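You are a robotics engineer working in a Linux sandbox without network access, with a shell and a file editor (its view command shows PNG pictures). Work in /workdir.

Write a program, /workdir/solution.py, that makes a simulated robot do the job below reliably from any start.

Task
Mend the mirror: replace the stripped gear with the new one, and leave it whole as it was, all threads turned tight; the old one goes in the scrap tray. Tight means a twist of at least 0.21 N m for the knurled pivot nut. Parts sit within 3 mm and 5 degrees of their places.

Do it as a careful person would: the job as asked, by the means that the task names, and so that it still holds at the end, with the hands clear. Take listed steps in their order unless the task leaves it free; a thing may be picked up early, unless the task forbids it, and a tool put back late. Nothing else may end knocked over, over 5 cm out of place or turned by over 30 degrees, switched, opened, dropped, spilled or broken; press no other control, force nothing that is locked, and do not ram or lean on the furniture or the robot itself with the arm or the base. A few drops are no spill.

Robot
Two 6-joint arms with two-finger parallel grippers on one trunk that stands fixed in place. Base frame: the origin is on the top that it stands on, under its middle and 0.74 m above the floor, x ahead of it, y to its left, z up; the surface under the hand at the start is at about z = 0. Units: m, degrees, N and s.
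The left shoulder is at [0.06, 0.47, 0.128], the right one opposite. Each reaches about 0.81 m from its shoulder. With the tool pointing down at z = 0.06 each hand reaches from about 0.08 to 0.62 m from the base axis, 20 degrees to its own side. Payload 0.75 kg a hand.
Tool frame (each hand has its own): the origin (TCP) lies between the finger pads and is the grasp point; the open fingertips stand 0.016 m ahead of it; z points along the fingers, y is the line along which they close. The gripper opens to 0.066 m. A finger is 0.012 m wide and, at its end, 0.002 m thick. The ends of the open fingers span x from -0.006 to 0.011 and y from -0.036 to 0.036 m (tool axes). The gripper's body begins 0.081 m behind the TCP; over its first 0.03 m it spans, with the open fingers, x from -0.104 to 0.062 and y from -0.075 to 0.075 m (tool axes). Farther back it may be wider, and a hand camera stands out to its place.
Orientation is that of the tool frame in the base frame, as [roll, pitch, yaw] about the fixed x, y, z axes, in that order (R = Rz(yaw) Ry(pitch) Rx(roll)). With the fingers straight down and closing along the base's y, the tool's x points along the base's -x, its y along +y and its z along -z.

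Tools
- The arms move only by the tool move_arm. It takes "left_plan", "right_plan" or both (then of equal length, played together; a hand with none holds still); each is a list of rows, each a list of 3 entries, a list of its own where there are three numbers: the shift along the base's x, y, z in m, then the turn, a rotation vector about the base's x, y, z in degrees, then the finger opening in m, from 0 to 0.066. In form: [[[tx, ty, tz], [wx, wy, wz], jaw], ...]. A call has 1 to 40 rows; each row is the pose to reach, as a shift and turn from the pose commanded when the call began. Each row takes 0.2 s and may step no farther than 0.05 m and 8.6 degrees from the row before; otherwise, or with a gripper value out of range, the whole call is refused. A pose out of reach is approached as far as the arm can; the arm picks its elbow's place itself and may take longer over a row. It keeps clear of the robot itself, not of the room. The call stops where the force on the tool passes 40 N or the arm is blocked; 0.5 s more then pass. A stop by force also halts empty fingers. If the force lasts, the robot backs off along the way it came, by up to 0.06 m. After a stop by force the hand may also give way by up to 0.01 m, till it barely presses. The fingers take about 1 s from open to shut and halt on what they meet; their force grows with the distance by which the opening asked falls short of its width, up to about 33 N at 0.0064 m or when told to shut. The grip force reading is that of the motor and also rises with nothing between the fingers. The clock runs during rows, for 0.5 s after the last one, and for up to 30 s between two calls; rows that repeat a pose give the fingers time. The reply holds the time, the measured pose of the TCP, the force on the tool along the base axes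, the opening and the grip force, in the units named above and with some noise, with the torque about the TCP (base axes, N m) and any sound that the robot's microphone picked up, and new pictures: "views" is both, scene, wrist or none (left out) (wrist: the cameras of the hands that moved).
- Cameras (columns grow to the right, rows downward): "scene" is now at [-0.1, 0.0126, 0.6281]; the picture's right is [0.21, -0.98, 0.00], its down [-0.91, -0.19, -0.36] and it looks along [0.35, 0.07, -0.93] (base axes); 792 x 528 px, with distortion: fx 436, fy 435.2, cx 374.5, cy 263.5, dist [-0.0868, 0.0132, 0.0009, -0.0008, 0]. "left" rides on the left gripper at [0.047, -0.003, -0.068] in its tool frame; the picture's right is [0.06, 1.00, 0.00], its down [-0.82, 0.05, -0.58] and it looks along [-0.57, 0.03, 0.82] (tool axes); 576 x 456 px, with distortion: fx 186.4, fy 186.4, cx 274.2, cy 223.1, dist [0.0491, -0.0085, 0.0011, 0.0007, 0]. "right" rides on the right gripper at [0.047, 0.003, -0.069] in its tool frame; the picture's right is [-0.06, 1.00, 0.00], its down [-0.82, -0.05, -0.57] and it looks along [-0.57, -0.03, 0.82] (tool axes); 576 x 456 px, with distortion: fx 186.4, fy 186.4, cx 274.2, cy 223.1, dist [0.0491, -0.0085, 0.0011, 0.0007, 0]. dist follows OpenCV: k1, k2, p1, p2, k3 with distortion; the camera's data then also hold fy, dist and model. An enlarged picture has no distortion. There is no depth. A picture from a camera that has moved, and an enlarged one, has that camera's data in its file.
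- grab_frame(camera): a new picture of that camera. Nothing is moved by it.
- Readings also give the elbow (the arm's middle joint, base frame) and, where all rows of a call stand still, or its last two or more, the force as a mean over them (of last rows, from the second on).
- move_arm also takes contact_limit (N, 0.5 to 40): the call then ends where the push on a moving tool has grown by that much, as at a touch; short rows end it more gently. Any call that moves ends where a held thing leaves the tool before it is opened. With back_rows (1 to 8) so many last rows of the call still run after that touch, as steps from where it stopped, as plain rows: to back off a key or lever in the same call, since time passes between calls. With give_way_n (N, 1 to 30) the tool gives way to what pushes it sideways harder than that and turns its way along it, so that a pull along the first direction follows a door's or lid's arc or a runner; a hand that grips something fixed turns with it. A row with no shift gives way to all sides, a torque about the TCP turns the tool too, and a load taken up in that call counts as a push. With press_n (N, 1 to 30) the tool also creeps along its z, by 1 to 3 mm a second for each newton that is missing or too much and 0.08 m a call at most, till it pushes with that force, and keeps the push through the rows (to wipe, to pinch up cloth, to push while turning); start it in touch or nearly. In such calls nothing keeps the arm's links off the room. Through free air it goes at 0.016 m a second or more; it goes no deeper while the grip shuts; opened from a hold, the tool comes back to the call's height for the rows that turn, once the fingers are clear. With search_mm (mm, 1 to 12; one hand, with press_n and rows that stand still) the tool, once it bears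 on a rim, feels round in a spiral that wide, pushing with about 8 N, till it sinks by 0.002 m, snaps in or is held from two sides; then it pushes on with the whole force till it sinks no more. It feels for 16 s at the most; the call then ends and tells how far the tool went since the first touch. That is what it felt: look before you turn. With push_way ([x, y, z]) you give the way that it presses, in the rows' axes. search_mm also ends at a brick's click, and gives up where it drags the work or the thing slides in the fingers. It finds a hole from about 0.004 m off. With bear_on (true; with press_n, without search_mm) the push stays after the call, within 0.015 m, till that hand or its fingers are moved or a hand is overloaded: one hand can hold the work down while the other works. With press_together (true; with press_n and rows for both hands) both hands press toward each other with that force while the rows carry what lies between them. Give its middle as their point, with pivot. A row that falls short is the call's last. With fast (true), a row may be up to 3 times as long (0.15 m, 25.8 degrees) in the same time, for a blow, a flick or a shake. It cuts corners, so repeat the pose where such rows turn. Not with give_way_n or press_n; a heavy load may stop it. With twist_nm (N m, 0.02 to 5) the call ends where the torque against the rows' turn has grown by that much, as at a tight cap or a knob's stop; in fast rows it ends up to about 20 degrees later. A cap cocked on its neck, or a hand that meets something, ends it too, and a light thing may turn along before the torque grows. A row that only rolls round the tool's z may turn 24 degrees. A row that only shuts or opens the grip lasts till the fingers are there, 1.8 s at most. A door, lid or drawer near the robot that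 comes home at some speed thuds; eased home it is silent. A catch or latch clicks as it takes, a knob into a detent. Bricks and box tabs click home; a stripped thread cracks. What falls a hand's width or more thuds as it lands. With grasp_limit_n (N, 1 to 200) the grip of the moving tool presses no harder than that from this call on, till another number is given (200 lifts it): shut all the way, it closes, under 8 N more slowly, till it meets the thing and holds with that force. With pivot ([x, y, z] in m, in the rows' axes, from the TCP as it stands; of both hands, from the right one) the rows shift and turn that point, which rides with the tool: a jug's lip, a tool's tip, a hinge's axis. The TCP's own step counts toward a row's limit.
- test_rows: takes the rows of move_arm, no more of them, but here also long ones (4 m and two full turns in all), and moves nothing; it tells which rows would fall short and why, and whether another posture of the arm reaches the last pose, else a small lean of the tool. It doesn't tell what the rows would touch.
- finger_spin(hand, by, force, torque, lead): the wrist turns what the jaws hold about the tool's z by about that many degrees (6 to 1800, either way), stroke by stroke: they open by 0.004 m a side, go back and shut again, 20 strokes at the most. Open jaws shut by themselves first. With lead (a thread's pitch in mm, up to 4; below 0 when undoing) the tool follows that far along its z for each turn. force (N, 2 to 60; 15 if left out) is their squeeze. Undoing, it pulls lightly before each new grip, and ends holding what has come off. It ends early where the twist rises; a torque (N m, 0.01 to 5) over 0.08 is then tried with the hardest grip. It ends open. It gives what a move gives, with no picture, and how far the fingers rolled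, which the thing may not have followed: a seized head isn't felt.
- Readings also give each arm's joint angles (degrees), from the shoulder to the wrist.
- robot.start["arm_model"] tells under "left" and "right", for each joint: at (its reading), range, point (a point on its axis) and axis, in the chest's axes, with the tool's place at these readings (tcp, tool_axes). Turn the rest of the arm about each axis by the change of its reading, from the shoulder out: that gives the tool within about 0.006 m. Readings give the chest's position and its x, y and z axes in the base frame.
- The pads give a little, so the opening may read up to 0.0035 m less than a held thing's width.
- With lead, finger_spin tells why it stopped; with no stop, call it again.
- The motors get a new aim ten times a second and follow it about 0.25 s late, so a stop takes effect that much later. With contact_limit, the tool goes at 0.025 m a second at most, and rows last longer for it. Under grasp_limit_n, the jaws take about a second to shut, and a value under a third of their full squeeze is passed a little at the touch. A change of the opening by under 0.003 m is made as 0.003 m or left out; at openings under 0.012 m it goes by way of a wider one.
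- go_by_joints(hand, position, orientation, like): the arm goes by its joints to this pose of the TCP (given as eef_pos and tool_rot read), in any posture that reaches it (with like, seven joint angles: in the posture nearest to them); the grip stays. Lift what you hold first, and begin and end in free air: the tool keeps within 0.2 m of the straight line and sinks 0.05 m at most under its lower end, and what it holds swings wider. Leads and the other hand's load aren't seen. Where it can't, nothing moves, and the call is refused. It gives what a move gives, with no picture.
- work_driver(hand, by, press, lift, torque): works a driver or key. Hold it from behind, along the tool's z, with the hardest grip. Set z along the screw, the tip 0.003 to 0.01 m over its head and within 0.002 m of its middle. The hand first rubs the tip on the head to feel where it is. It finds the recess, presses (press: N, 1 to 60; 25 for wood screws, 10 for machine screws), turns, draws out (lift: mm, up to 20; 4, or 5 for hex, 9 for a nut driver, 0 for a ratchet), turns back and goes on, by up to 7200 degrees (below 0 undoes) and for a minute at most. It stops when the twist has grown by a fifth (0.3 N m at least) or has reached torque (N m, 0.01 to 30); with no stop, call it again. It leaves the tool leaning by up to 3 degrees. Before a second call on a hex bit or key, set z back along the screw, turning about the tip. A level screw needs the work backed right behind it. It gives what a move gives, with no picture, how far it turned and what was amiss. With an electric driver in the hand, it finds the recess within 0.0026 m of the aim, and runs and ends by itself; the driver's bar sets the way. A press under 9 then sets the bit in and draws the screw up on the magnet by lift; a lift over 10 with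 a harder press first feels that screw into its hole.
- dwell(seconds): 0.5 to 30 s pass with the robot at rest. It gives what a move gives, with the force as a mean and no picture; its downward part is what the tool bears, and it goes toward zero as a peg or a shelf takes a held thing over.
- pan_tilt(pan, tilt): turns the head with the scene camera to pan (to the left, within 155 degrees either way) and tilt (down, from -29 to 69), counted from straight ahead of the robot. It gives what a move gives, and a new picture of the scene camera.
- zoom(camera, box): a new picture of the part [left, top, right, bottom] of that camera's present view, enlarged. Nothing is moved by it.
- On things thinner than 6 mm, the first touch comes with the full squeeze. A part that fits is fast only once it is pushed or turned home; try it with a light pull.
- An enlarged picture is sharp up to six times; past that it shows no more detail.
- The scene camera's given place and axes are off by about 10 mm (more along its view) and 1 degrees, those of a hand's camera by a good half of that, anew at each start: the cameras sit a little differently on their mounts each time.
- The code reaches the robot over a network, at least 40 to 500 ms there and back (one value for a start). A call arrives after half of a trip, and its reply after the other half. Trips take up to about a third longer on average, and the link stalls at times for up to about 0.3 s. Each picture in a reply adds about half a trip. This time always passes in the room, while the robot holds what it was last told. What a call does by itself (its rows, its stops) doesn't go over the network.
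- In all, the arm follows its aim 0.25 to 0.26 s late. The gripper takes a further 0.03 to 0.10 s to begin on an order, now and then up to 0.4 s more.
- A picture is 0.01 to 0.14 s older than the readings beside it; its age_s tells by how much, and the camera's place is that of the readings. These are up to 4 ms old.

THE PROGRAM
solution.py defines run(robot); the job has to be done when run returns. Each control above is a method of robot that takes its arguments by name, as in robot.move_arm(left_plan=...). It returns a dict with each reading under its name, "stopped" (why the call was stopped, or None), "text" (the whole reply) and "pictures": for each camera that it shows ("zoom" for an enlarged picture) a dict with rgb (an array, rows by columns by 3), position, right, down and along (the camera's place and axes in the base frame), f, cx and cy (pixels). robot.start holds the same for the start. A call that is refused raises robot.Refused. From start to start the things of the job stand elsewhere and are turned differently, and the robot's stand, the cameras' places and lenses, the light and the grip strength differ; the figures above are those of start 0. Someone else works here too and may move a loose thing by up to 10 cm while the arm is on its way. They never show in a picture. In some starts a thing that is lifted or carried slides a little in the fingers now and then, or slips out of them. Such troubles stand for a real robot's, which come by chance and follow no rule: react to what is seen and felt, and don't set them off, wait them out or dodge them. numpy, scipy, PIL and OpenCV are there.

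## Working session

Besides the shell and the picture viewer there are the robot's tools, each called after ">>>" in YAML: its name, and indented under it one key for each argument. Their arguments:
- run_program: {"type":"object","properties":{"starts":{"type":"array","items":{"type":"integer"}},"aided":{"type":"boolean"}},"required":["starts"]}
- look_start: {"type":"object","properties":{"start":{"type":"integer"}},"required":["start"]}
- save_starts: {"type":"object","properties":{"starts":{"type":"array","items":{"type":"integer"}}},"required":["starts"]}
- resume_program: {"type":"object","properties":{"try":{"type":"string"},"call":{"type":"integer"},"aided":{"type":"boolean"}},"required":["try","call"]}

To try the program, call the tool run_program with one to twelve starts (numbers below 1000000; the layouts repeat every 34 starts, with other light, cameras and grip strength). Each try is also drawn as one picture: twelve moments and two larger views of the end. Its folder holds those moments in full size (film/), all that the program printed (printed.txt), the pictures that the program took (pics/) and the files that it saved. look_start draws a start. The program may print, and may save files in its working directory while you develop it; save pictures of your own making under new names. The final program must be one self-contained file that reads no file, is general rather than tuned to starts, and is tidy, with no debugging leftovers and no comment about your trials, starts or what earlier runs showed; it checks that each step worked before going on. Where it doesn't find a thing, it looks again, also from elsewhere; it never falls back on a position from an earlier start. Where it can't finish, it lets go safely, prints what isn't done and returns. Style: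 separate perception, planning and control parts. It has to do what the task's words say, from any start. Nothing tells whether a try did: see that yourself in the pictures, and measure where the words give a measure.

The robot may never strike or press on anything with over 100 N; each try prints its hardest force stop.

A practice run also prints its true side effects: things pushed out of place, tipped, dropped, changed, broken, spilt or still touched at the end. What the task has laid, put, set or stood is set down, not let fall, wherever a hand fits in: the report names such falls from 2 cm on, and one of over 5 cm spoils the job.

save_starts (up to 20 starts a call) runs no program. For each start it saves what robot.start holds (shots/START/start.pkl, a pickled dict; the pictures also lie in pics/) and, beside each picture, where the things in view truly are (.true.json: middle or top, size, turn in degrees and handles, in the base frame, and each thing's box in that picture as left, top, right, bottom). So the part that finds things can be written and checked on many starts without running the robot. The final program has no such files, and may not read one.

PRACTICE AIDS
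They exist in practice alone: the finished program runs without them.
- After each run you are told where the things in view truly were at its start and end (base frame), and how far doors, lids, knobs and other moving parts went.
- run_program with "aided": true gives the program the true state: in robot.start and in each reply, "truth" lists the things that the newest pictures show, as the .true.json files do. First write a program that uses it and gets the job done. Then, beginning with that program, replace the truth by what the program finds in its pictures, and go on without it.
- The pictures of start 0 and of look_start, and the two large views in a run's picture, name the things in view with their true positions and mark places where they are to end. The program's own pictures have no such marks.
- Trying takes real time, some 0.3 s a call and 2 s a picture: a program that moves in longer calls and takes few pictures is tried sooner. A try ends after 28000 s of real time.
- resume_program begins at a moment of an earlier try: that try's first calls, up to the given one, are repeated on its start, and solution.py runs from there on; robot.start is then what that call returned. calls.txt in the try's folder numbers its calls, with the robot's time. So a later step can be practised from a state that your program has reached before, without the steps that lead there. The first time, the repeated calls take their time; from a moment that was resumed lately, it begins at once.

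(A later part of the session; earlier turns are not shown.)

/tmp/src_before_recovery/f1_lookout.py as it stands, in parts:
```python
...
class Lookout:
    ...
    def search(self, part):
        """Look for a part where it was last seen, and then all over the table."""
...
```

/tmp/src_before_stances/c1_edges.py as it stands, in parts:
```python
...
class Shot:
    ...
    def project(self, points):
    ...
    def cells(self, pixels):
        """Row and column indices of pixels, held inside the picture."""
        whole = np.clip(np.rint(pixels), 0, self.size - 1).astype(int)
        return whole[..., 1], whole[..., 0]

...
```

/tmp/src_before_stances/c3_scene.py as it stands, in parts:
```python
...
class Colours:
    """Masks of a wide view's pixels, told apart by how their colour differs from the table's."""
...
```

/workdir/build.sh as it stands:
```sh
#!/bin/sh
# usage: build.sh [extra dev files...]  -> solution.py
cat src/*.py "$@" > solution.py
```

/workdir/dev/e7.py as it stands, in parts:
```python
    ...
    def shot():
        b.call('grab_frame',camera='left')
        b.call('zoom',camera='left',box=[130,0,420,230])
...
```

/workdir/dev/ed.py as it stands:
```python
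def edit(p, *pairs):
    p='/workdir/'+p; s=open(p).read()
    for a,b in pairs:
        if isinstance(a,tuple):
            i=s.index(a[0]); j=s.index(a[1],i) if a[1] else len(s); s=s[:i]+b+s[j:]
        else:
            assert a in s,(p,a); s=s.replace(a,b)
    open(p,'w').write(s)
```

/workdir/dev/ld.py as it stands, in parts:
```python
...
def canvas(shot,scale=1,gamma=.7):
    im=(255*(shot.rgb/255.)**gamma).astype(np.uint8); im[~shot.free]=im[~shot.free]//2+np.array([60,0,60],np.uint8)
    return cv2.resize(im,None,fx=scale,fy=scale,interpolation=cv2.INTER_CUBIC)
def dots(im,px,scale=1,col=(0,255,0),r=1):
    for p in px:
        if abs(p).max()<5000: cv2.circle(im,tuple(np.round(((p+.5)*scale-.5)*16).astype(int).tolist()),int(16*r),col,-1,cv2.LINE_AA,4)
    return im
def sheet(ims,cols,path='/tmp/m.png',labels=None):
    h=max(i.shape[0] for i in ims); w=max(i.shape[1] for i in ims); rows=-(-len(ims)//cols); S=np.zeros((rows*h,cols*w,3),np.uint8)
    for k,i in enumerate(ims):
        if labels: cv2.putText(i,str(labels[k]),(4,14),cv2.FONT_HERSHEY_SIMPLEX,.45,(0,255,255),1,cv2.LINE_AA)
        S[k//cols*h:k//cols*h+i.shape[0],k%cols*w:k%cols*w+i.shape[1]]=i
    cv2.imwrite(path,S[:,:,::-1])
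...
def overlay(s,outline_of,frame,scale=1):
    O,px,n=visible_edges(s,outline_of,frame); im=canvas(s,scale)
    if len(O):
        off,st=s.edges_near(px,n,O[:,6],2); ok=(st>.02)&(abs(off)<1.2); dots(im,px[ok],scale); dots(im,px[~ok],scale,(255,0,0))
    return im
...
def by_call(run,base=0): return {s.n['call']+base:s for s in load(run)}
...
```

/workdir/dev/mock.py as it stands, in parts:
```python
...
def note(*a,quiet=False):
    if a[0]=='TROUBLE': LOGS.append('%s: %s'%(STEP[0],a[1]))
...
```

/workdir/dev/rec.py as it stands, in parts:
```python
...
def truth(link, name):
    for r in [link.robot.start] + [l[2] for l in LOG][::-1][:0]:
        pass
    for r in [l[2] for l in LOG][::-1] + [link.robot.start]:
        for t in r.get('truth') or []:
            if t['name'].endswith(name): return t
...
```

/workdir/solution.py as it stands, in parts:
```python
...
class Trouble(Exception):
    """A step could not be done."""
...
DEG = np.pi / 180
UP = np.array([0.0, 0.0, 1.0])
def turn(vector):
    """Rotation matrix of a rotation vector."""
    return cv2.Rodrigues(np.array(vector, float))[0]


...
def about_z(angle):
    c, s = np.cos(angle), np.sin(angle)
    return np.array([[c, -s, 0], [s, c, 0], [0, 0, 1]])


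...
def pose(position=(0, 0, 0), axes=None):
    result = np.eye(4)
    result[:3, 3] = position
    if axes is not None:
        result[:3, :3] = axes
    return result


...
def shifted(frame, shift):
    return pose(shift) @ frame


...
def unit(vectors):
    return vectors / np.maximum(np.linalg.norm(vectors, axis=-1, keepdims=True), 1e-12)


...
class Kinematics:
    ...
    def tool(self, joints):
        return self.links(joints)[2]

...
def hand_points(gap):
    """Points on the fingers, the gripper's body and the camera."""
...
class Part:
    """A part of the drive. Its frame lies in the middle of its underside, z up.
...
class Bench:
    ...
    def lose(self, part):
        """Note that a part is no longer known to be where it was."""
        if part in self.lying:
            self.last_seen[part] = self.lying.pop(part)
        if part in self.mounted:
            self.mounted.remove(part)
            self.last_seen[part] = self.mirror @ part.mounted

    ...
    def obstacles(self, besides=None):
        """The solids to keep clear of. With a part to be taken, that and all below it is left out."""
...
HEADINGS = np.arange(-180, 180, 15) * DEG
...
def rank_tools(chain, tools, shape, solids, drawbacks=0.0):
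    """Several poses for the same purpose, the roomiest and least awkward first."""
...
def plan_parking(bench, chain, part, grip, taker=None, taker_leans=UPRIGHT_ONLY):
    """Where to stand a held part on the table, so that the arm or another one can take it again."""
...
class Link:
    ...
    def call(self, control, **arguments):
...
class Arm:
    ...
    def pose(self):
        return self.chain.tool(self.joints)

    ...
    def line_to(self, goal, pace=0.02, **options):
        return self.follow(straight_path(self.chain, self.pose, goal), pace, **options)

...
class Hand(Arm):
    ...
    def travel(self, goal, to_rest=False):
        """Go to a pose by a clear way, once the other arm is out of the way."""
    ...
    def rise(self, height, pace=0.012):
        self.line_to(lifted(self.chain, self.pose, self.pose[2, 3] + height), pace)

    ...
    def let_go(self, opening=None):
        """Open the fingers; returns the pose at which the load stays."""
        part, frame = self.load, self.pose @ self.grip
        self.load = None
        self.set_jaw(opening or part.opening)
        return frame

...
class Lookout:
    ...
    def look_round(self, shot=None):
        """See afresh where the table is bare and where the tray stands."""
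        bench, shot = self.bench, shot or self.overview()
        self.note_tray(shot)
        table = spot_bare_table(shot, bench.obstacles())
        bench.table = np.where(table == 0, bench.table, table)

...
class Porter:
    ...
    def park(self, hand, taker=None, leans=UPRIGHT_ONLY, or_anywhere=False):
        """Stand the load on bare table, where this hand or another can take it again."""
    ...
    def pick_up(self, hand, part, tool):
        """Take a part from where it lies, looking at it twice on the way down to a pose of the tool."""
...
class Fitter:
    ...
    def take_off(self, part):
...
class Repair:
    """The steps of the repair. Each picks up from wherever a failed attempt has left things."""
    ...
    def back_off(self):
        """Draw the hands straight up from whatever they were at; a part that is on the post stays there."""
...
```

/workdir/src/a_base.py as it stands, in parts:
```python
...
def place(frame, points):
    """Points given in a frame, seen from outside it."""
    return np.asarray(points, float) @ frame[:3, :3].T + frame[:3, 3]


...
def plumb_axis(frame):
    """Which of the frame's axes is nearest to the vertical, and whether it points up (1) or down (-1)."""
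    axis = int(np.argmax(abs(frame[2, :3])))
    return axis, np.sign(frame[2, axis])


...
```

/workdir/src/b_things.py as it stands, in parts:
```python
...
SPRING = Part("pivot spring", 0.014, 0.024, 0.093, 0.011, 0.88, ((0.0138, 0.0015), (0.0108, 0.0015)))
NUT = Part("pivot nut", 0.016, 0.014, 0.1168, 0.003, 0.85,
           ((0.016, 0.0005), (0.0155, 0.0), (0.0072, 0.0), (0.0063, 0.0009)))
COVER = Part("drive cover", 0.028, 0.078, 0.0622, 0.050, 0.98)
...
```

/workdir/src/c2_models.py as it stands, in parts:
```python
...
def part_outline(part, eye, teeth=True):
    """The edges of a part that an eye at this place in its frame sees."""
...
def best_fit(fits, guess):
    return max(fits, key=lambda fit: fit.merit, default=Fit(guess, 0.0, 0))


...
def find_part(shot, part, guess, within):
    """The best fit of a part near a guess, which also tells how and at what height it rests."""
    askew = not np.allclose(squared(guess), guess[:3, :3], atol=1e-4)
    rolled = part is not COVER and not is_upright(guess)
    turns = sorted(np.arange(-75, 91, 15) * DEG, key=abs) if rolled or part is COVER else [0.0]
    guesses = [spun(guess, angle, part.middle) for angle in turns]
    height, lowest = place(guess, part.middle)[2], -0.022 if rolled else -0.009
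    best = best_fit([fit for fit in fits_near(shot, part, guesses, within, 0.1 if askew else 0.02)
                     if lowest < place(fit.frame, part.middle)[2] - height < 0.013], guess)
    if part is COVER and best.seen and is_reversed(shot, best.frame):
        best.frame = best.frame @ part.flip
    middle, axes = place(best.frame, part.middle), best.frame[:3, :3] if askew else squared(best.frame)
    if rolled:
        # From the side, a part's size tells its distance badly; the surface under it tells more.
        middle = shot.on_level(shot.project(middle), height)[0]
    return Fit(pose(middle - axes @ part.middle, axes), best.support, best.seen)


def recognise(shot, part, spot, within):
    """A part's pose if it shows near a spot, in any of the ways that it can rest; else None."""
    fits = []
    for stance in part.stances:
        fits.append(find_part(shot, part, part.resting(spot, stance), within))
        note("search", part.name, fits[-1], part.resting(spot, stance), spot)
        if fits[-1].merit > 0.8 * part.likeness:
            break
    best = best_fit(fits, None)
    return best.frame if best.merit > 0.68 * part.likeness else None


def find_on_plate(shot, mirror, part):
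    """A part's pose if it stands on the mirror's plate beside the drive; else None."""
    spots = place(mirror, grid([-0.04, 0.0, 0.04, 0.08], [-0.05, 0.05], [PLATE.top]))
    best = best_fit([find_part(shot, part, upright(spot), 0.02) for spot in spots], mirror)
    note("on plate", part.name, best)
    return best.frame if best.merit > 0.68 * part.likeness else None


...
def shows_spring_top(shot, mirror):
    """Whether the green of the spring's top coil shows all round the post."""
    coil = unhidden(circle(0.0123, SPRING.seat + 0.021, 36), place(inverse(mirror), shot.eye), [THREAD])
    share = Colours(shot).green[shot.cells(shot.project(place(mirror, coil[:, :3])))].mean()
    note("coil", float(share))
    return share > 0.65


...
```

```bash
cd /workdir; tail -2 /tmp/m1.txt; pgrep -fa mock.py; grep -n "drive cover" runs/027_start10/notes.txt | sed -n 1,40p | cut -c1-150
```

```text
8 OK  [0.14 0.1 ] tray [0.3  0.12] gear [-0.17 -0.09] calls 166 rows 988 room -0 put on the new gea stroke 220 34s 
9 OK  [0.14 0.1 ] tray [ 0.33 -0.06] gear [-0.14  0.07] calls 180 rows 1081 room -0 put on the new gea stroke 220 39s 
13:== take off the drive cover call 20 t 29.9
15:[22] on post drive cover 1.2687 0.0000
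17:[29] load drive cover 0.92/164 [ 0.1  0.5 -0. ] deg [-0.6 -0.2 -0.5] mm
19:[32] load drive cover 1.00/164 [ 0.  -0.   0.1] deg [-0.  -0.  -0.1] mm
25:[39] rest drive cover 0.0014
252:== put on the drive cover call 485 t 671.0
253:[487] find drive cover 1.00/192 [0.  0.  0.1] deg [-1.3 -1.4  0.9] mm
254:[489] find drive cover 1.00/192 [ 0.  0. -0.] deg [0.5 0.8 0.1] mm
255:[496] load drive cover 1.00/164 [0.1 0.3 0.1] deg [-1.  -0.2 -0.2] mm
256:[497] DROP drive cover near [-0.171 -0.037  0.181]
257:[498] TROUBLE the drive cover slipped from the fingers
258:[503] search drive cover 0.80/192 [ 0.   0.  10.4] deg [ 11.    4.9 -20.6] mm [ 0.087  -0.2271  0.    ]
259:[503] FELL drive cover true [-0.165  0.042  0.025] size [0.086, 0.056, 0.077] found [-0.17   0.027  0.036]
260:[505] find drive cover 0.58/192 [ 0.   0.  89.9] deg [-10.1  -8.8 -30. ] mm
261:[507] find drive cover 0.54/192 [ 0.   0.  -0.4] deg [-9.6 -5.1 -2.6] mm
262:[507] TROUBLE the drive cover is not where it was
263:[512] search drive cover 0.73/192 [ 0.   0.  90.1] deg [  4.2  -1.8 -20.7] mm [ 0.0939 -0.2232  0.    ]
264:[513] search drive cover 0.73/192 [ 0.   0.  90.1] deg [ 10.3   5.8 -20.9] mm [ 0.0879 -0.2311  0.    ]
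266:[515] search drive cover 0.49/192 [ 0.   0.  89.3] deg [ 13.9  -7.  -24. ] mm [ 0.0875 -0.2174  0.    ]
267:[516] search drive cover 0.00/0 [0. 0. 0.] deg [0. 0. 0.] mm [0.2429 0.2484 0.    ]
268:[519] search drive cover 0.00/0 [0. 0. 0.] deg [0. 0. 0.] mm [ 0.1008 -0.1872  0.    ]
269:[520] search drive cover 0.00/0 [0. 0. 0.] deg [0. 0. 0.] mm [0.2468 0.2319 0.    ]
270:[521] search drive cover 0.00/0 [0. 0. 0.] deg [0. 0. 0.] mm [-0.0569 -0.1174  0.    ]
271:[524] search drive cover 0.64/192 [ -0.   -0.  -90.6] deg [11.1  5.5  5.8] mm [ 0.0867 -0.2283  0.    ]
272:[527] search drive cover 0.64/192 [ 0.   0.  90.5] deg [-6.1  4.9  1.1] mm [ 0.0886 -0.2228  0.    ]
273:[528] search drive cover 0.05/86 [ 0.   0.  77.4] deg [22.1 -8.7 -0.1] mm [0.322  0.3738 0.    ]
274:[529] search drive cover 0.00/0 [0. 0. 0.] deg [0. 0. 0.] mm [-0.008   0.1438  0.    ]
275:[530] search drive cover 0.00/0 [0. 0. 0.] deg [0. 0. 0.] mm [-0.0847 -0.1178  0.    ]
276:[533] search drive cover 0.65/192 [ 0.   0.  89.7] deg [  1.9  -3.5 -14.3] mm [ 0.0949 -0.2211  0.    ]
277:[534] search drive cover 0.00/0 [0. 0. 0.] deg [0. 0. 0.] mm [0.2275 0.211  0.    ]
278:[535] search drive cover 0.11/121 [  0.   0. -15.] deg [-14.6  -5.5  -8. ] mm [ 0.3383 -0.0006  0.    ]
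281:[541] search drive cover 0.47/97 [  0.   0. -78.] deg [-18.  11. -13.] mm [ 0.1218 -0.2485  0.    ]
282:[544] search drive cover 0.59/192 [  0.    0.  -55.6] deg [11.7 17.3  7.6] mm [0.2488 0.2773 0.    ]
283:[547] search drive cover 0.00/0 [0. 0. 0.] deg [0. 0. 0.] mm [0.2238 0.2685 0.    ]
284:[548] search drive cover 0.00/0 [0. 0. 0.] deg [0. 0. 0.] mm [ 0.1641 -0.2359  0.    ]
285:[549] search drive cover 0.00/0 [0. 0. 0.] deg [0. 0. 0.] mm [-0.0661  0.0355  0.    ]
286:[550] search drive cover 0.00/0 [0. 0. 0.] deg [0. 0. 0.] mm [ 0.0221 -0.1386  0.    ]
287:[553] search drive cover 0.10/192 [0. 0. 1.] deg [-0.7  1.9 -1.3] mm [0.2486 0.2561 0.    ]
288:[554] search drive cover 0.60/121 [ 0.   0.  -0.1] deg [-20.   -8.5 -15. ] mm [ 0.1123 -0.2484  0.    ]
290:[557] TROUBLE the drive cover is not to be found
```

```bash
cd /workdir && grep -n "drive cover\|TROUBLE" runs/028_start40/notes.txt | sed -n 1,40p | cut -c1-150; grep -h "TIPPED\|FELL" runs/027_*/notes.txt | cut -c1-170 | head -60
```

```text
13:== take off the drive cover call 20 t 31.9
15:[22] on post drive cover 1.2081 0.0000
17:[29] load drive cover 0.92/96 [-0.1  0.4 -0. ] deg [-0.5  0.  -1. ] mm
19:[32] load drive cover 0.99/97 [-0.3  0.1  0. ] deg [0.2 0.3 0.1] mm
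26:[40] rest drive cover 0.0005
174:[311] TROUBLE the pivot spring is not where it was
244:== put on the drive cover call 466 t 723.9
245:[468] find drive cover 1.00/124 [ 0.   0.  -0.1] deg [ 1.3 -0.7 -0.2] mm
246:[470] find drive cover 1.00/124 [0.  0.  0.1] deg [-0.4  0.3  0.3] mm
247:[477] load drive cover 1.00/96 [-0.3  0.5  0.2] deg [ 0.1  0.2 -0.3] mm
250:[479] TROUBLE the drive cover slipped from the fingers
252:[486] search drive cover 0.97/192 [  0.    0.  -23.1] deg [-1.3  8.5 -1.3] mm [ 0.0554 -0.1046  0.    ]
253:[489] find drive cover 0.97/124 [0.  0.  0.1] deg [ 0.7  4.  -5.3] mm
254:[491] find drive cover 0.94/124 [ 0.  0. -0.] deg [-0.7 -0.6  3.3] mm
255:[497] load drive cover 0.94/96 [0.3 0.9 0.4] deg [ 0.4 -0.2 -2.1] mm
256:[499] load drive cover 0.75/96 [-0.1  0.9 -0.5] deg [ 1.  -0.1 -0.6] mm
259:[502] load drive cover 0.82/96 [ 0.2 -0.9  0. ] deg [-1.1  0.3  0.6] mm
266:[510] rest drive cover -0.0005
267:[513] TROUBLE the drive cover sat askew in the fingers
268:[517] find drive cover 1.00/124 [ 0.   0.  -0.1] deg [ 1.3 -3.3 -0.3] mm
269:[519] find drive cover 1.00/124 [0. 0. 0.] deg [-0.3 -0.1  0.5] mm
270:[524] load drive cover 1.00/98 [0.1 0.4 0.2] deg [-0.3 -0.2 -0.5] mm
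271:[526] load drive cover 0.93/98 [0.1 0.  0. ] deg [ 0.  -0.1  0. ] mm
316:[588] TROUBLE the drive cover does not go down the post
317:[592] load drive cover 0.31/77 [ 0.  -7.   0.7] deg [4.3 0.1 6.6] mm
363:[650] TROUBLE the drive cover does not go down the post
364:[654] load drive cover 0.30/73 [-0.  -9.6  0.8] deg [ 6.4 -0.1  3.8] mm
413:[714] TROUBLE the drive cover does not go down the post
414:[718] load drive cover 0.30/60 [  0.  -15.8   0.2] deg [ 6.6  0.  -2. ] mm
466:[787] TROUBLE the drive cover does not go down the post
468:[792] load drive cover 0.35/60 [  0.  -16.    0.4] deg [ 6.3 -0.  -3.3] mm
473:[798] rest drive cover 0.0047
[181] FELL stripped gear true [0.001 0.009 0.074] size [0.04, 0.04, 0.015] found post
[266] FELL thrust ring true [-0.228  0.156  0.001] size [0.036, 0.036, 0.01] found [-0.231  0.147  0.001]
[503] FELL drive cover true [-0.165  0.042  0.025] size [0.086, 0.056, 0.077] found [-0.17   0.027  0.036]
[177] FELL pivot spring true [0.01  0.    0.104] size [0.028, 0.028, 0.024] found post
[234] FELL stripped gear true [0.009 0.    0.075] size [0.04, 0.04, 0.015] found post
[273] FELL new gear true [ 0.013 -0.115  0.007] size [0.04, 0.04, 0.015] found [-0.    -0.114  0.006]
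[419] FELL pivot nut true [-0.176 -0.024  0.013] size [0.032, 0.032, 0.014] found [-0.187 -0.019  0.015]
[635] FELL stripped gear true [ 0.151 -0.122  0.009] size [0.04, 0.04, 0.015] found [ 0.145 -0.118  0.008]
[31] FELL drive cover true [ 0.015 -0.002  0.102] size [0.086, 0.056, 0.077] found [ 0.016 -0.     0.102]
[146] TIPPED pivot nut
[149] FELL pivot nut true [-0.056  0.142  0.014] size [0.032, 0.032, 0.014] found [-0.05   0.143  0.022]
[190] TIPPED pivot spring
[193] FELL pivot spring true [-0.159  0.11   0.011] size [0.028, 0.028, 0.024] found [-0.15   0.115  0.   ]
[250] FELL new gear true [ 0.052 -0.092  0.007] size [0.04, 0.04, 0.015] found [ 0.048 -0.091  0.006]
[575] FELL drive cover true [-0.059 -0.166  0.037] size [0.086, 0.056, 0.077] found [-0.066 -0.158  0.037]
[33] FELL drive cover true [ 0.02  -0.001  0.102] size [0.086, 0.056, 0.077] found [0.016 0.    0.102]
[149] FELL pivot spring true [ 0.004 -0.001  0.104] size [0.028, 0.028, 0.024] found post
[190] TIPPED pivot spring
[193] FELL pivot spring true [-0.173 -0.093  0.01 ] size [0.028, 0.028, 0.024] found [-0.175 -0.092 -0.007]
[659] FELL stripped gear true [ 0.068 -0.14   0.008] size [0.04, 0.04, 0.015] found [ 0.066 -0.136  0.008]
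[141] TIPPED pivot nut
[144] FELL pivot nut true [-0.18  -0.077  0.013] size [0.032, 0.032, 0.014] found [-0.18  -0.077  0.006]
[224] FELL new gear true [-0.251 -0.041  0.004] size [0.04, 0.04, 0.015] found [-0.253 -0.041  0.003]
[130] FELL pivot spring true [0.003 0.002 0.104] size [0.028, 0.028, 0.024] found post
[264] FELL thrust ring true [-0.108 -0.137  0.003] size [0.036, 0.036, 0.01] found [-0.116 -0.135  0.003]
[31] FELL drive cover true [ 0.017 -0.002  0.102] size [0.086, 0.056, 0.077] found [ 0.016 -0.     0.102]
[173] TIPPED pivot spring
[176] FELL pivot spring true [-0.18  -0.014  0.011] size [0.028, 0.028, 0.024] found [-0.182 -0.017  0.   ]
[163] TIPPED pivot spring
[166] FELL pivot spring true [-0.173 -0.14   0.01 ] size [0.028, 0.028, 0.024] found [-0.175 -0.147 -0.004]
[181] FELL thrust ring true [0.004 0.011 0.086] size [0.036, 0.036, 0.01] found post
[336] FELL pivot spring true [-0.171 -0.134  0.01 ] size [0.028, 0.028, 0.024] found [-0.191 -0.153  0.008]
[441] FELL pivot nut true [-0.    -0.113  0.005] size [0.032, 0.032, 0.014] found [-0.007 -0.121  0.005]
[164] TIPPED pivot spring
[167] FELL pivot spring true [-0.187  0.132  0.011] size [0.028, 0.028, 0.024] found [-0.188  0.132 -0.007]
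[294] FELL thrust ring true [-0.189 -0.162  0.002] size [0.036, 0.036, 0.01] found [-0.196 -0.157  0.002]
[114] FELL pivot nut true [ 0.007 -0.014  0.132] size [0.032, 0.032, 0.014] found post
[197] FELL stripped gear true [ 0.007 -0.013  0.074] size [0.04, 0.04, 0.015] found [-0.079  0.03   0.056]
[496] FELL stripped gear true [-0.332  0.135  0.008] size [0.04, 0.04, 0.015] found [-0.331  0.131  0.007]
[108] FELL pivot nut true [0.002 0.015 0.133] size [0.032, 0.032, 0.014] found post
[172] FELL thrust ring true [0.003 0.014 0.086] size [0.036, 0.036, 0.01] found post
[357] FELL pivot nut true [-0.165 -0.053  0.004] size [0.032, 0.032, 0.014] found [-0.17  -0.064  0.004]
```

```bash
cd /workdir && cat > dev/t_recog.py <<'E'
"""t_recog.py PART RUN:calls ... : run recognise on recorded hand shots (spot from the run's 'search' note or lying pose)"""
from ld import *
import re
part={'cover':COVER,'spring':SPRING,'nut':NUT}[sys.argv[1]]; ims=[]; labels=[]
for a in sys.argv[2:]:
    run,calls=a.split(':'); S=by_call(run); T=open(f'/workdir/runs/{run}/notes.txt').read()
    for c in map(int,calls.split(',')):
        if c not in S: print(c,'no shot'); continue
        s=S[c]; m=re.search(r'\[%d\] search .*\[([^\]]*)\]\n'%c,T)
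        spot=np.array(list(map(float,m[1].split()))) if m else place(s.n['lying'][part.name],part.middle)*[1,1,0]
        t0=time.time(); print(run,c,end=''); f=recognise(s,part,spot,.025)
        if f is None: print(' None'); im=canvas(s)
        else: print(' ->',plumb_axis(f),place(f,part.middle).round(3),'z',f[:3,2].round(2),'%.1fs'%(time.time()-t0)); im=overlay(s,lambda e:part_outline(part,e),f)
        if f is not None: dots(im,s.project(place(f,[[0,0,0]])),col=(255,255,0),r=4)
        ims.append(cv2.resize(im,None,fx=.7,fy=.7,interpolation=cv2.INTER_AREA)); labels.append('%s %d'%(run[-7:],c))
sheet(ims,4,labels=labels)
E
cd dev && python3 t_recog.py cover 027_start10:503,505,507,524,527,533,562,564,570 028_start40:486,489,491 2>&1 | sed 's/search drive cover//g; s/  */ /g'
```

```text
027_start10 503 0.26/192 0.80/192 0.82/192 0.34/192 0.99/192 -> (1, np.float64(1.0)) [ 0.089 -0.219 0.028] z [ 0.97 -0.25 -0. ] 8.1s
027_start10 505 0.28/192 0.46/192 0.29/192 0.28/192 0.88/192 -> (1, np.float64(1.0)) [ 0.092 -0.218 0.027] z [ 0.97 -0.25 0. ] 14.7s
027_start10 507 0.79/141 0.61/150 0.61/150 0.79/140 0.90/172 -> (1, np.float64(-1.0)) [ 0.092 -0.217 0.028] z [-0.97 0.26 0. ] 28.6s
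027_start10 524 0.70/192 0.33/192 0.34/192 0.71/192 0.99/192 -> (1, np.float64(-1.0)) [ 0.085 -0.218 0.029] z [-0.97 0.25 0. ] 7.5s
027_start10 527 0.62/192 0.70/192 0.70/192 0.68/192 0.97/192 -> (1, np.float64(-1.0)) [ 0.093 -0.22 0.026] z [-0.97 0.26 -0. ] 13.5s
027_start10 533 0.62/192 0.71/192 0.71/192 0.64/192 1.00/192 -> (1, np.float64(-1.0)) [ 0.088 -0.221 0.028] z [-0.97 0.26 0. ] 15.0s
027_start10 562 0.37/192 0.78/192 0.78/192 0.37/192 0.99/192 -> (1, np.float64(1.0)) [ 0.091 -0.219 0.026] z [ 0.97 -0.25 0. ] 9.8s
027_start10 564 0.26/192 0.27/192 0.65/192 0.28/192 0.99/192 -> (1, np.float64(1.0)) [ 0.091 -0.218 0.028] z [ 0.97 -0.25 -0. ] 14.4s
027_start10 570 0.75/102 0.39/141 0.39/124 0.75/102 0.92/131 -> (1, np.float64(-1.0)) [ 0.091 -0.212 0.029] z [-0.98 0.22 0. ] 29.0s
028_start40 486 0.97/192 -> (2, np.float64(-1.0)) [ 0.054 -0.096 0.038] z [-0. 0. -1.] 2.0s
028_start40 489 0.97/124 -> (2, np.float64(-1.0)) [ 0.054 -0.092 0.034] z [ 0. 0. -1.] 1.4s
028_start40 491 0.90/124 0.20/116 0.42/192 0.94/124 -> (2, np.float64(-1.0)) [ 0.054 -0.092 0.037] z [ 0. -0. -1.] 12.4s
```

View /tmp/m.png

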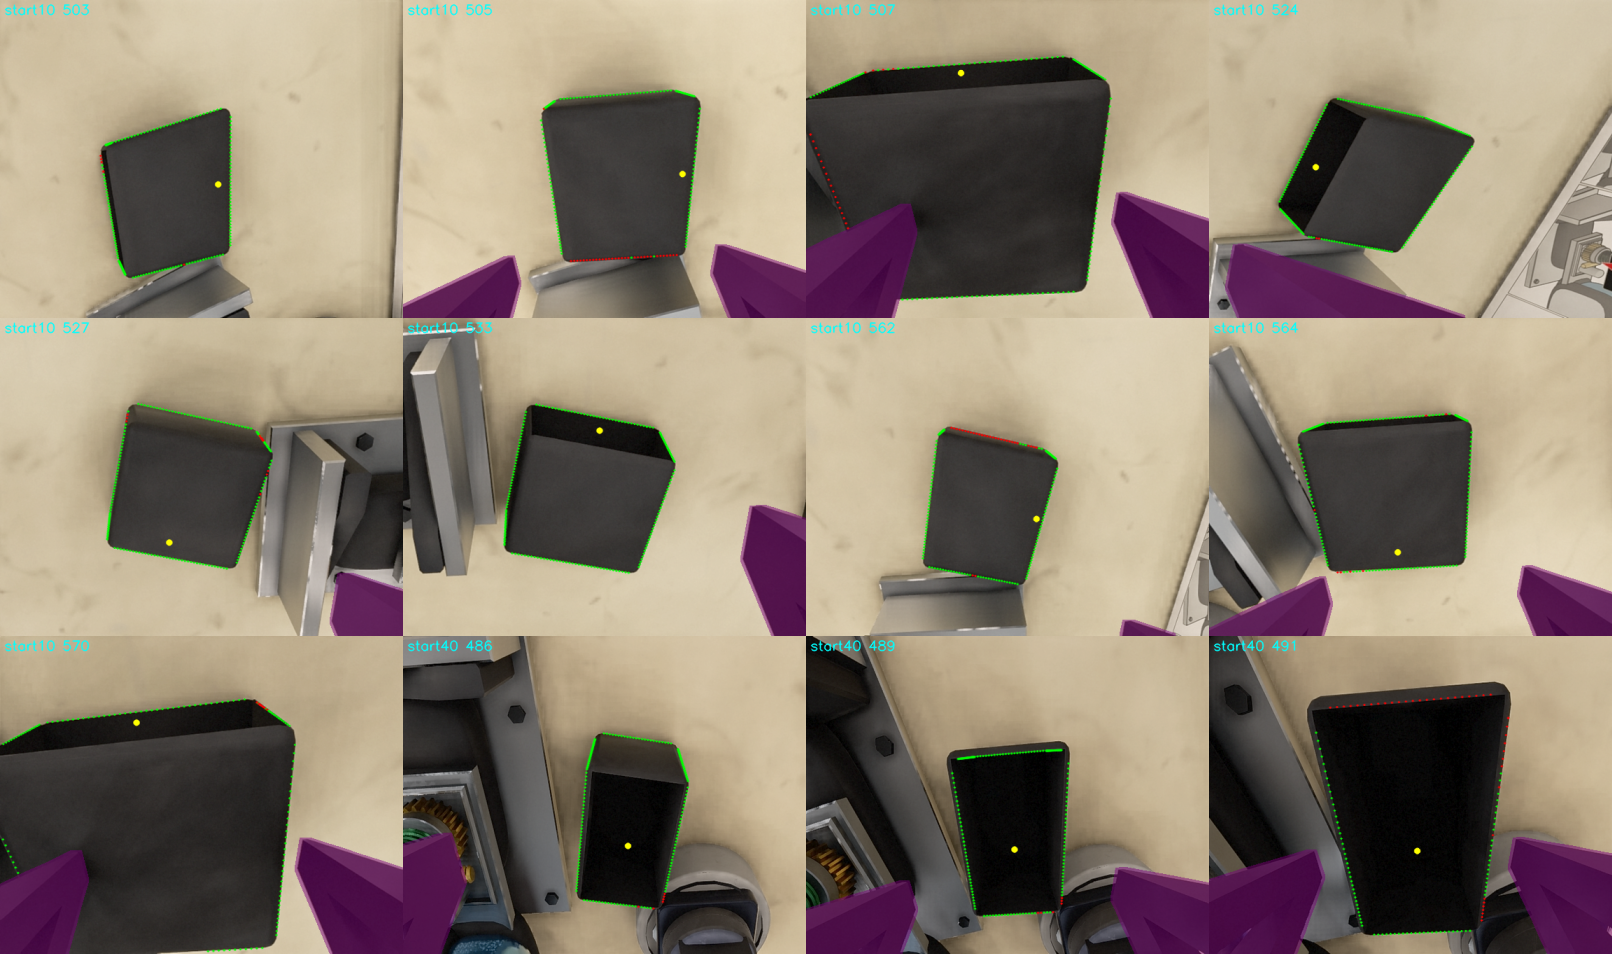

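```bash
cd /workdir && grep -H "search pivot spring 0.[5-9]\|search pivot spring 1\.\|search pivot nut 0.[6-9]\|search pivot nut 1\." runs/027_*/notes.txt | cut -c6-75 | head -40
```

```text
027_start11/notes.txt:[153] search pivot spring 0.58/124 [-1.7 -1.7 90
027_start11/notes.txt:[419] search pivot nut 0.77/202 [ 0.   0.  73.6]
027_start12/notes.txt:[149] search pivot nut 0.73/203 [ 0.1 -0.1 85.7]
027_start12/notes.txt:[193] search pivot spring 0.58/144 [ 0.  0. -0.]
027_start12/notes.txt:[193] search pivot spring 0.81/124 [  1.1   1.  
027_start14/notes.txt:[193] search pivot spring 0.82/124 [ 0.9 -0.7  5
027_start14/notes.txt:[352] search pivot spring 0.55/149 [ 0.  0. -0.]
027_start14/notes.txt:[352] search pivot spring 0.67/156 [ 5.7  1.2 94
027_start14/notes.txt:[355] search pivot spring 0.53/156 [0.  0.  0.1]
027_start14/notes.txt:[355] search pivot spring 0.79/156 [-2.9 -0.4 99
027_start14/notes.txt:[435] search pivot nut 0.77/194 [ 0.   0.  -0.5]
027_start16/notes.txt:[144] search pivot nut 0.81/113 [-0.2 -2.4 73.9]
027_start18/notes.txt:[176] search pivot spring 0.58/153 [0. 0. 0.] de
027_start18/notes.txt:[176] search pivot spring 0.71/156 [ -0.5   1.1 
027_start19/notes.txt:[166] search pivot spring 0.76/124 [ 0.8 -1.5  2
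027_start19/notes.txt:[333] search pivot spring 0.51/152 [ 0.  0. -0.]
027_start19/notes.txt:[333] search pivot spring 0.58/124 [  0.1  -1.6 
027_start19/notes.txt:[334] search pivot spring 0.56/156 [ -0.1   0.4 
027_start19/notes.txt:[336] search pivot spring 0.70/157 [ 0.   0.  -0
027_start19/notes.txt:[343] search pivot spring 0.60/156 [ -0.2   1.2 
027_start19/notes.txt:[344] search pivot spring 0.75/124 [ -0.2   1.  
027_start19/notes.txt:[383] search pivot spring 0.85/156 [0.  0.  0.1]
027_start19/notes.txt:[439] search pivot nut 0.63/197 [ 0.   0.  -0.1]
027_start19/notes.txt:[441] search pivot nut 0.68/197 [ 0.   0.  -0.5]
027_start37/notes.txt:[167] search pivot spring 0.76/156 [ 6.1 -0.8 84
027_start9/notes.txt:[357] search pivot nut 0.90/180 [0.  0.  0.1] deg
```

```bash
cd /workdir/dev && python3 t_recog.py spring 027_start12:193 027_start14:193,352,355 027_start18:176 027_start19:166,333,334,336,343,344 027_start37:167 2>&1 | sed 's/search pivot spring//g; s/  */ /g; s/np.float64//'
```

```text
027_start12 193 0.52/147 0.81/124 -> (0, (-1.0)) [0.252 0.352 0.014] z [ 0.28 -0.96 -0. ] 2.7s
027_start14 193 0.51/149 0.75/124 -> (0, (-1.0)) [ 0.254 -0.28 0.014] z [ 0.5 0.86 -0. ] 3.1s
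027_start14 352 0.51/149 0.52/124 None
355 no shot
027_start18 176 0.59/153 0.68/156 -> (0, (-1.0)) [0.127 0.283 0.014] z [ 1. -0.01 -0. ] 3.6s
027_start19 166 0.36/149 0.69/124 None
027_start19 333 0.45/152 0.68/156 -> (0, (-1.0)) [ 0.314 -0.428 0.014] z [ 1. -0.06 0. ] 3.7s
027_start19 334 0.44/152 0.62/156 None
336 no shot
027_start19 343 0.45/149 0.73/124 -> (0, (-1.0)) [ 0.315 -0.428 0.014] z [ 1. -0.03 -0. ] 3.6s
027_start19 344 0.46/151 0.68/124 None
027_start37 167 0.50/149 0.65/125 None
```

View /tmp/m.png

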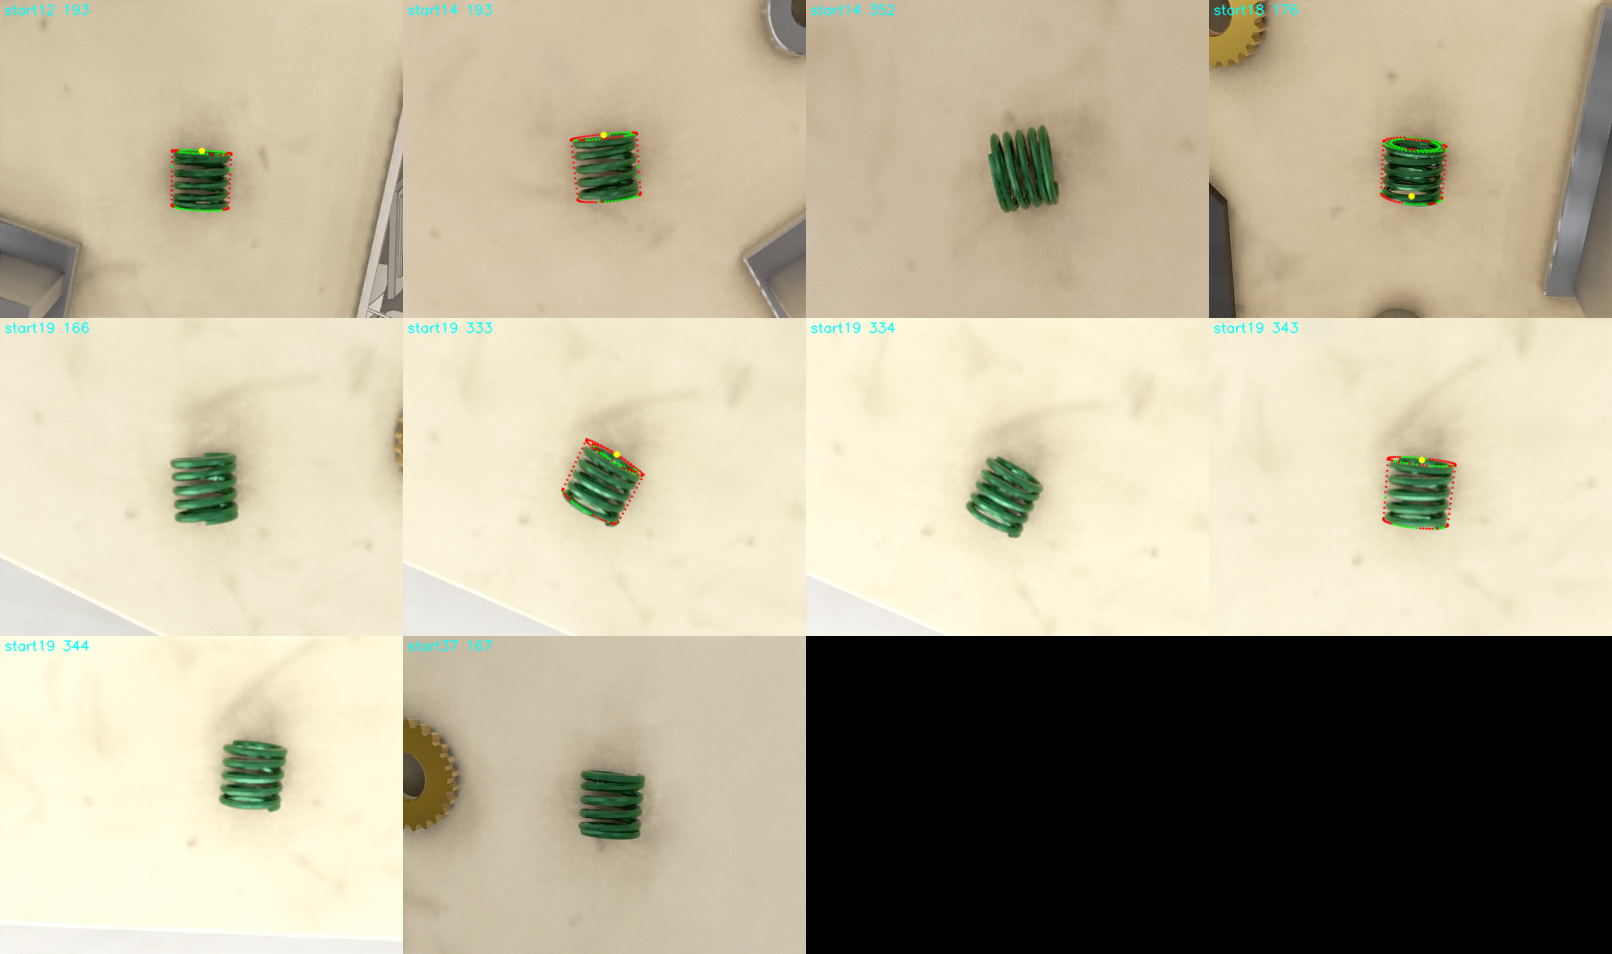

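```bash
cd /workdir && python3 - <<'E'
import sys; sys.path.insert(0,'dev')
from ed import edit
edit('src/c2_models.py',("within, 0.1 if askew else 0.02)","within, 0.1 if askew or rolled else 0.02)"))
E
cd dev && python3 t_recog.py spring 027_start12:193 027_start14:193,352 027_start18:176 027_start19:166,333,334,343,344 027_start37:167 2>&1 | sed 's/search pivot spring//g; s/  */ /g; s/np.float64//'; diff /tmp/src_before_stances/c2_models.py ../src/c2_models.py | sed -n 1,140p | grep '^<' | cut -c1-160
```

```text
027_start12 193 0.52/147 0.83/124 -> (0, (-1.0)) [0.252 0.352 0.014] z [ 0.28 -0.96 0. ] 2.6s
027_start14 193 0.51/149 0.76/124 -> (0, (-1.0)) [ 0.254 -0.28 0.014] z [0.5 0.86 0. ] 3.0s
027_start14 352 0.51/149 0.65/124 None
027_start18 176 0.59/153 0.71/156 -> (0, (-1.0)) [0.127 0.283 0.014] z [ 1. -0.01 -0. ] 3.4s
027_start19 166 0.36/149 0.73/124 -> (0, (-1.0)) [ 0.322 -0.43 0.014] z [0.86 0.5 0. ] 3.1s
027_start19 333 0.45/152 0.70/156 -> (0, (-1.0)) [ 0.314 -0.428 0.014] z [ 1. -0.06 0. ] 3.4s
027_start19 334 0.44/152 0.65/156 None
027_start19 343 0.45/149 0.71/124 -> (0, (-1.0)) [ 0.315 -0.428 0.014] z [ 1. -0.03 -0. ] 3.3s
027_start19 344 0.46/151 0.70/124 -> (0, (-1.0)) [ 0.315 -0.428 0.014] z [ 1. -0.03 0. ] 3.3s
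027_start37 167 0.50/149 0.64/125 None
<     """Whether the top of the cover at this pose is all of one tone, as it has to be."""
<     top = grid(np.linspace(-0.034, 0.034, 9), np.linspace(-0.02, 0.02, 6), [COVER.height])
<     pixels = shot.project(place(cover, top))
<     tones = shot.tone[shot.cells(pixels[shot.shows(pixels)])].mean(1)
<     return len(tones) > 10 and np.ptp(np.percentile(tones, [5, 95])) < 0.15
<     level, middle = is_level(guess), part.height / 2 * UP
<     turns = [0.0] if level and part is not COVER else sorted(np.arange(-75, 91, 15) * DEG, key=abs)
<     tilt = 0.1 if part is COVER and not level else 0.02
<     fits = fits_near(shot, part, [spun(guess, angle, middle) for angle in turns], within, tilt)
<     height, lowest = place(guess, middle)[2], -0.009 if level else -0.022
<     best = best_fit([fit for fit in fits if lowest < place(fit.frame, middle)[2] - height < 0.013], guess)
<     if level:
<         best.frame = levelled(best.frame, best.frame[2, 3])
<     elif part is not COVER:
<         seen = place(best.frame, middle)
<         best.frame = shifted(best.frame, shot.on_level(shot.project(seen), height)[0] - seen)
<     return best
<     """A part's pose if it shows near a spot, where it may stand or lie on its side; else None."""
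<     for stance in (np.eye(4),) if part is COVER else (np.eye(4), part.on_side):
<         fit = find_part(shot, part, spot @ stance, within)
<         note("search", part.name, fit, spot @ stance, spot[:3, 3])
<         if fit.merit > 0.68 * part.likeness:
<             return fit.frame
<     return None
```

```bash
cd /workdir && python3 - <<'E'
import sys; sys.path.insert(0,'dev')
from ed import edit
edit('src/c2_models.py',
('''def recognise(shot, part, spot, within):''','''def green_share(shot, points):
    return Colours(shot).green[shot.cells(shot.project(points))].mean()


def convincing(shot, part, fit):
    """A fit's pose if it is good enough to be the part, else None. The spring is told by its colour as well."""
    if part is SPRING:
        coils = place(fit.frame, part.middle + 0.85 * (part.points - part.middle))
        note("green", float(green_share(shot, coils)))
        return fit.frame if fit.merit > 0.5 * part.likeness and green_share(shot, coils) > 0.5 else None
    return fit.frame if fit.merit > 0.68 * part.likeness else None


def recognise(shot, part, spot, within):'''),
('''    best = best_fit(fits, None)
    return best.frame if best.merit > 0.68 * part.likeness else None
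''','''    return convincing(shot, part, best_fit(fits, None))
'''),
('''    note("on plate", part.name, best)
    return best.frame if best.merit > 0.68 * part.likeness else None
''','''    note("on plate", part.name, best)
    return convincing(shot, part, best)
'''),
('''    share = Colours(shot).green[shot.cells(shot.project(place(mirror, coil[:, :3])))].mean()
    note("coil", float(share))
    return share > 0.65
''','''    return green_share(shot, place(mirror, coil[:, :3])) > 0.65
'''))
E
cd dev && python3 t_recog.py spring 027_start12:193 027_start14:193,352 027_start18:176 027_start19:166,333,334,343,344,383 027_start37:167 027_start11:153 2>&1 | sed 's/search pivot spring//g; s/  */ /g; s/np.float64//';  grep -H "search pivot spring" ../runs/028_*/notes.txt | cut -c9-70 | head
```

```text
027_start12 193 0.52/147 0.83/124 green 1.0000 -> (0, (-1.0)) [0.252 0.352 0.014] z [ 0.28 -0.96 0. ] 2.4s
027_start14 193 0.51/149 0.76/124 green 0.9583 -> (0, (-1.0)) [ 0.254 -0.28 0.014] z [0.5 0.86 0. ] 2.9s
027_start14 352 0.51/149 0.65/124 green 0.8333 -> (0, (-1.0)) [ 0.255 -0.35 0.014] z [ 0.91 -0.4 -0. ] 2.9s
027_start18 176 0.59/153 0.71/156 green 0.7917 -> (0, (-1.0)) [0.127 0.283 0.014] z [ 1. -0.01 -0. ] 3.4s
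027_start19 166 0.36/149 0.73/124 green 0.9583 -> (0, (-1.0)) [ 0.322 -0.43 0.014] z [0.86 0.5 0. ] 3.2s
027_start19 333 0.45/152 0.70/156 green 0.5000 None
027_start19 334 0.44/152 0.65/156 green 0.5833 -> (0, (-1.0)) [ 0.314 -0.428 0.014] z [ 1. -0.03 -0. ] 3.3s
027_start19 343 0.45/149 0.71/124 green 0.8750 -> (0, (-1.0)) [ 0.315 -0.428 0.014] z [ 1. -0.03 -0. ] 3.3s
027_start19 344 0.46/151 0.70/124 green 0.8333 -> (0, (-1.0)) [ 0.315 -0.428 0.014] z [ 1. -0.03 0. ] 3.4s
383 no shot
027_start37 167 0.50/149 0.64/125 green 1.0000 -> (0, (-1.0)) [0.268 0.295 0.014] z [ 0.51 -0.86 -0. ] 3.0s
027_start11 153 0.19/151 0.58/124 green 0.0000 None
028_start40/notes.txt:[316] search pivot spring 0.97/155 [ 0. 
```

```bash
cd /workdir && sed -i 's/green_share(shot, coils) > 0.5 else/green_share(shot, coils) > 0.35 else/' src/c2_models.py && cat > dev/tumble.py <<'E'

# ---------------- dev: only the cover, tumbled in several ways ----------------
_STANCES = Part.stances
def _flip(job, axis, sign):
    hand, b = job.fitter.hand, job.bench; f = b.lying[COVER]; middle = place(f, COVER.middle); tools = []
    for s in sign:
        for lean in (38, 45, 52):
            way = -np.sin(lean * DEG) * s * f[:3, axis] - np.cos(lean * DEG) * UP; closing = unit(np.cross(way, UP))
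            tools.append(pose(middle - 0.014 * way, np.c_[np.cross(closing, way), closing, way]))
    c = rank_tools(hand.chain, tools, hand_points(.066), b.obstacles(COVER))[0]
    if c.room < .004: raise Trouble('dev flip has no room')
    s = -np.sign(c.tool[:3, 2] @ f[:3, axis]); job.porter.pick_up(hand, COVER, c.tool)
    forced = [a for a in COVER.stances if a[2, axis] * s > .9]; Part.stances = property(lambda p: forced)
    try: job.porter.park(hand, hand)
    finally: Part.stances = _STANCES
def _tumble(job, how):
    hand, b = job.fitter.hand, job.bench
    try:
        if how == 'side':
            job.lookout.look_round(); c = plan_parking(b, hand.chain, COVER, hand.grip); mid = place(c.tool @ hand.grip, COVER.middle) + .045 * UP
            held = shifted(c.tool, -place(c.tool @ hand.grip, COVER.middle))
            tools = [pose(mid, about_z(h)) @ held @ pose(place(hand.grip, COVER.middle), turn([s * 52 * DEG, 0, 0])) @ pose(-place(hand.grip, COVER.middle)) for h in HEADINGS for s in (-1, 1)]
            c = rank_tools(hand.chain, tools, hand.shape, b.obstacles())[0]; hand.travel(c.tool)
            b.last_seen[COVER] = hand.let_go(); hand.line_to(hand.pose @ pose([0, 0, -.06])); hand.rise(.06)
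        else:
            job.porter.park(hand, hand); _flip(job, 0, (1, -1))
            if how == 'over': _flip(job, 2, (-1,))
            b.lose(COVER)
    except Trouble as t:
        note('TROUBLE', 'in tumble', t); job.back_off()
    job.link.call('grab_frame', camera='scene'); t = truth(job.link, 'drive cover'); print('tumbled', how, t and (t['centre'], t.get('tilt')))
def _steps(self):
    yield 'look over the bench', self.get_ready
    hows = ['side', 'over', 'end']; r = np.random.default_rng(int(self.hands[0].lens.rgb[::9, ::9].sum()))
    for how in [hows[k] for k in r.permutation(2)]:
        yield 'take off', lambda: self.fitter.take_off(COVER) if self.fitter.hand.load is None else None
        yield 'tumble ' + how, partial(_tumble, self, how)
        yield 'put on after ' + how, partial(self.install, COVER)
    yield 'clear', self.stand_clear
Repair.steps = _steps
E
./build.sh dev/rec.py dev/tumble.py && python3 -c "import ast;ast.parse(open('solution.py').read())"
```

```text
(no output)
```

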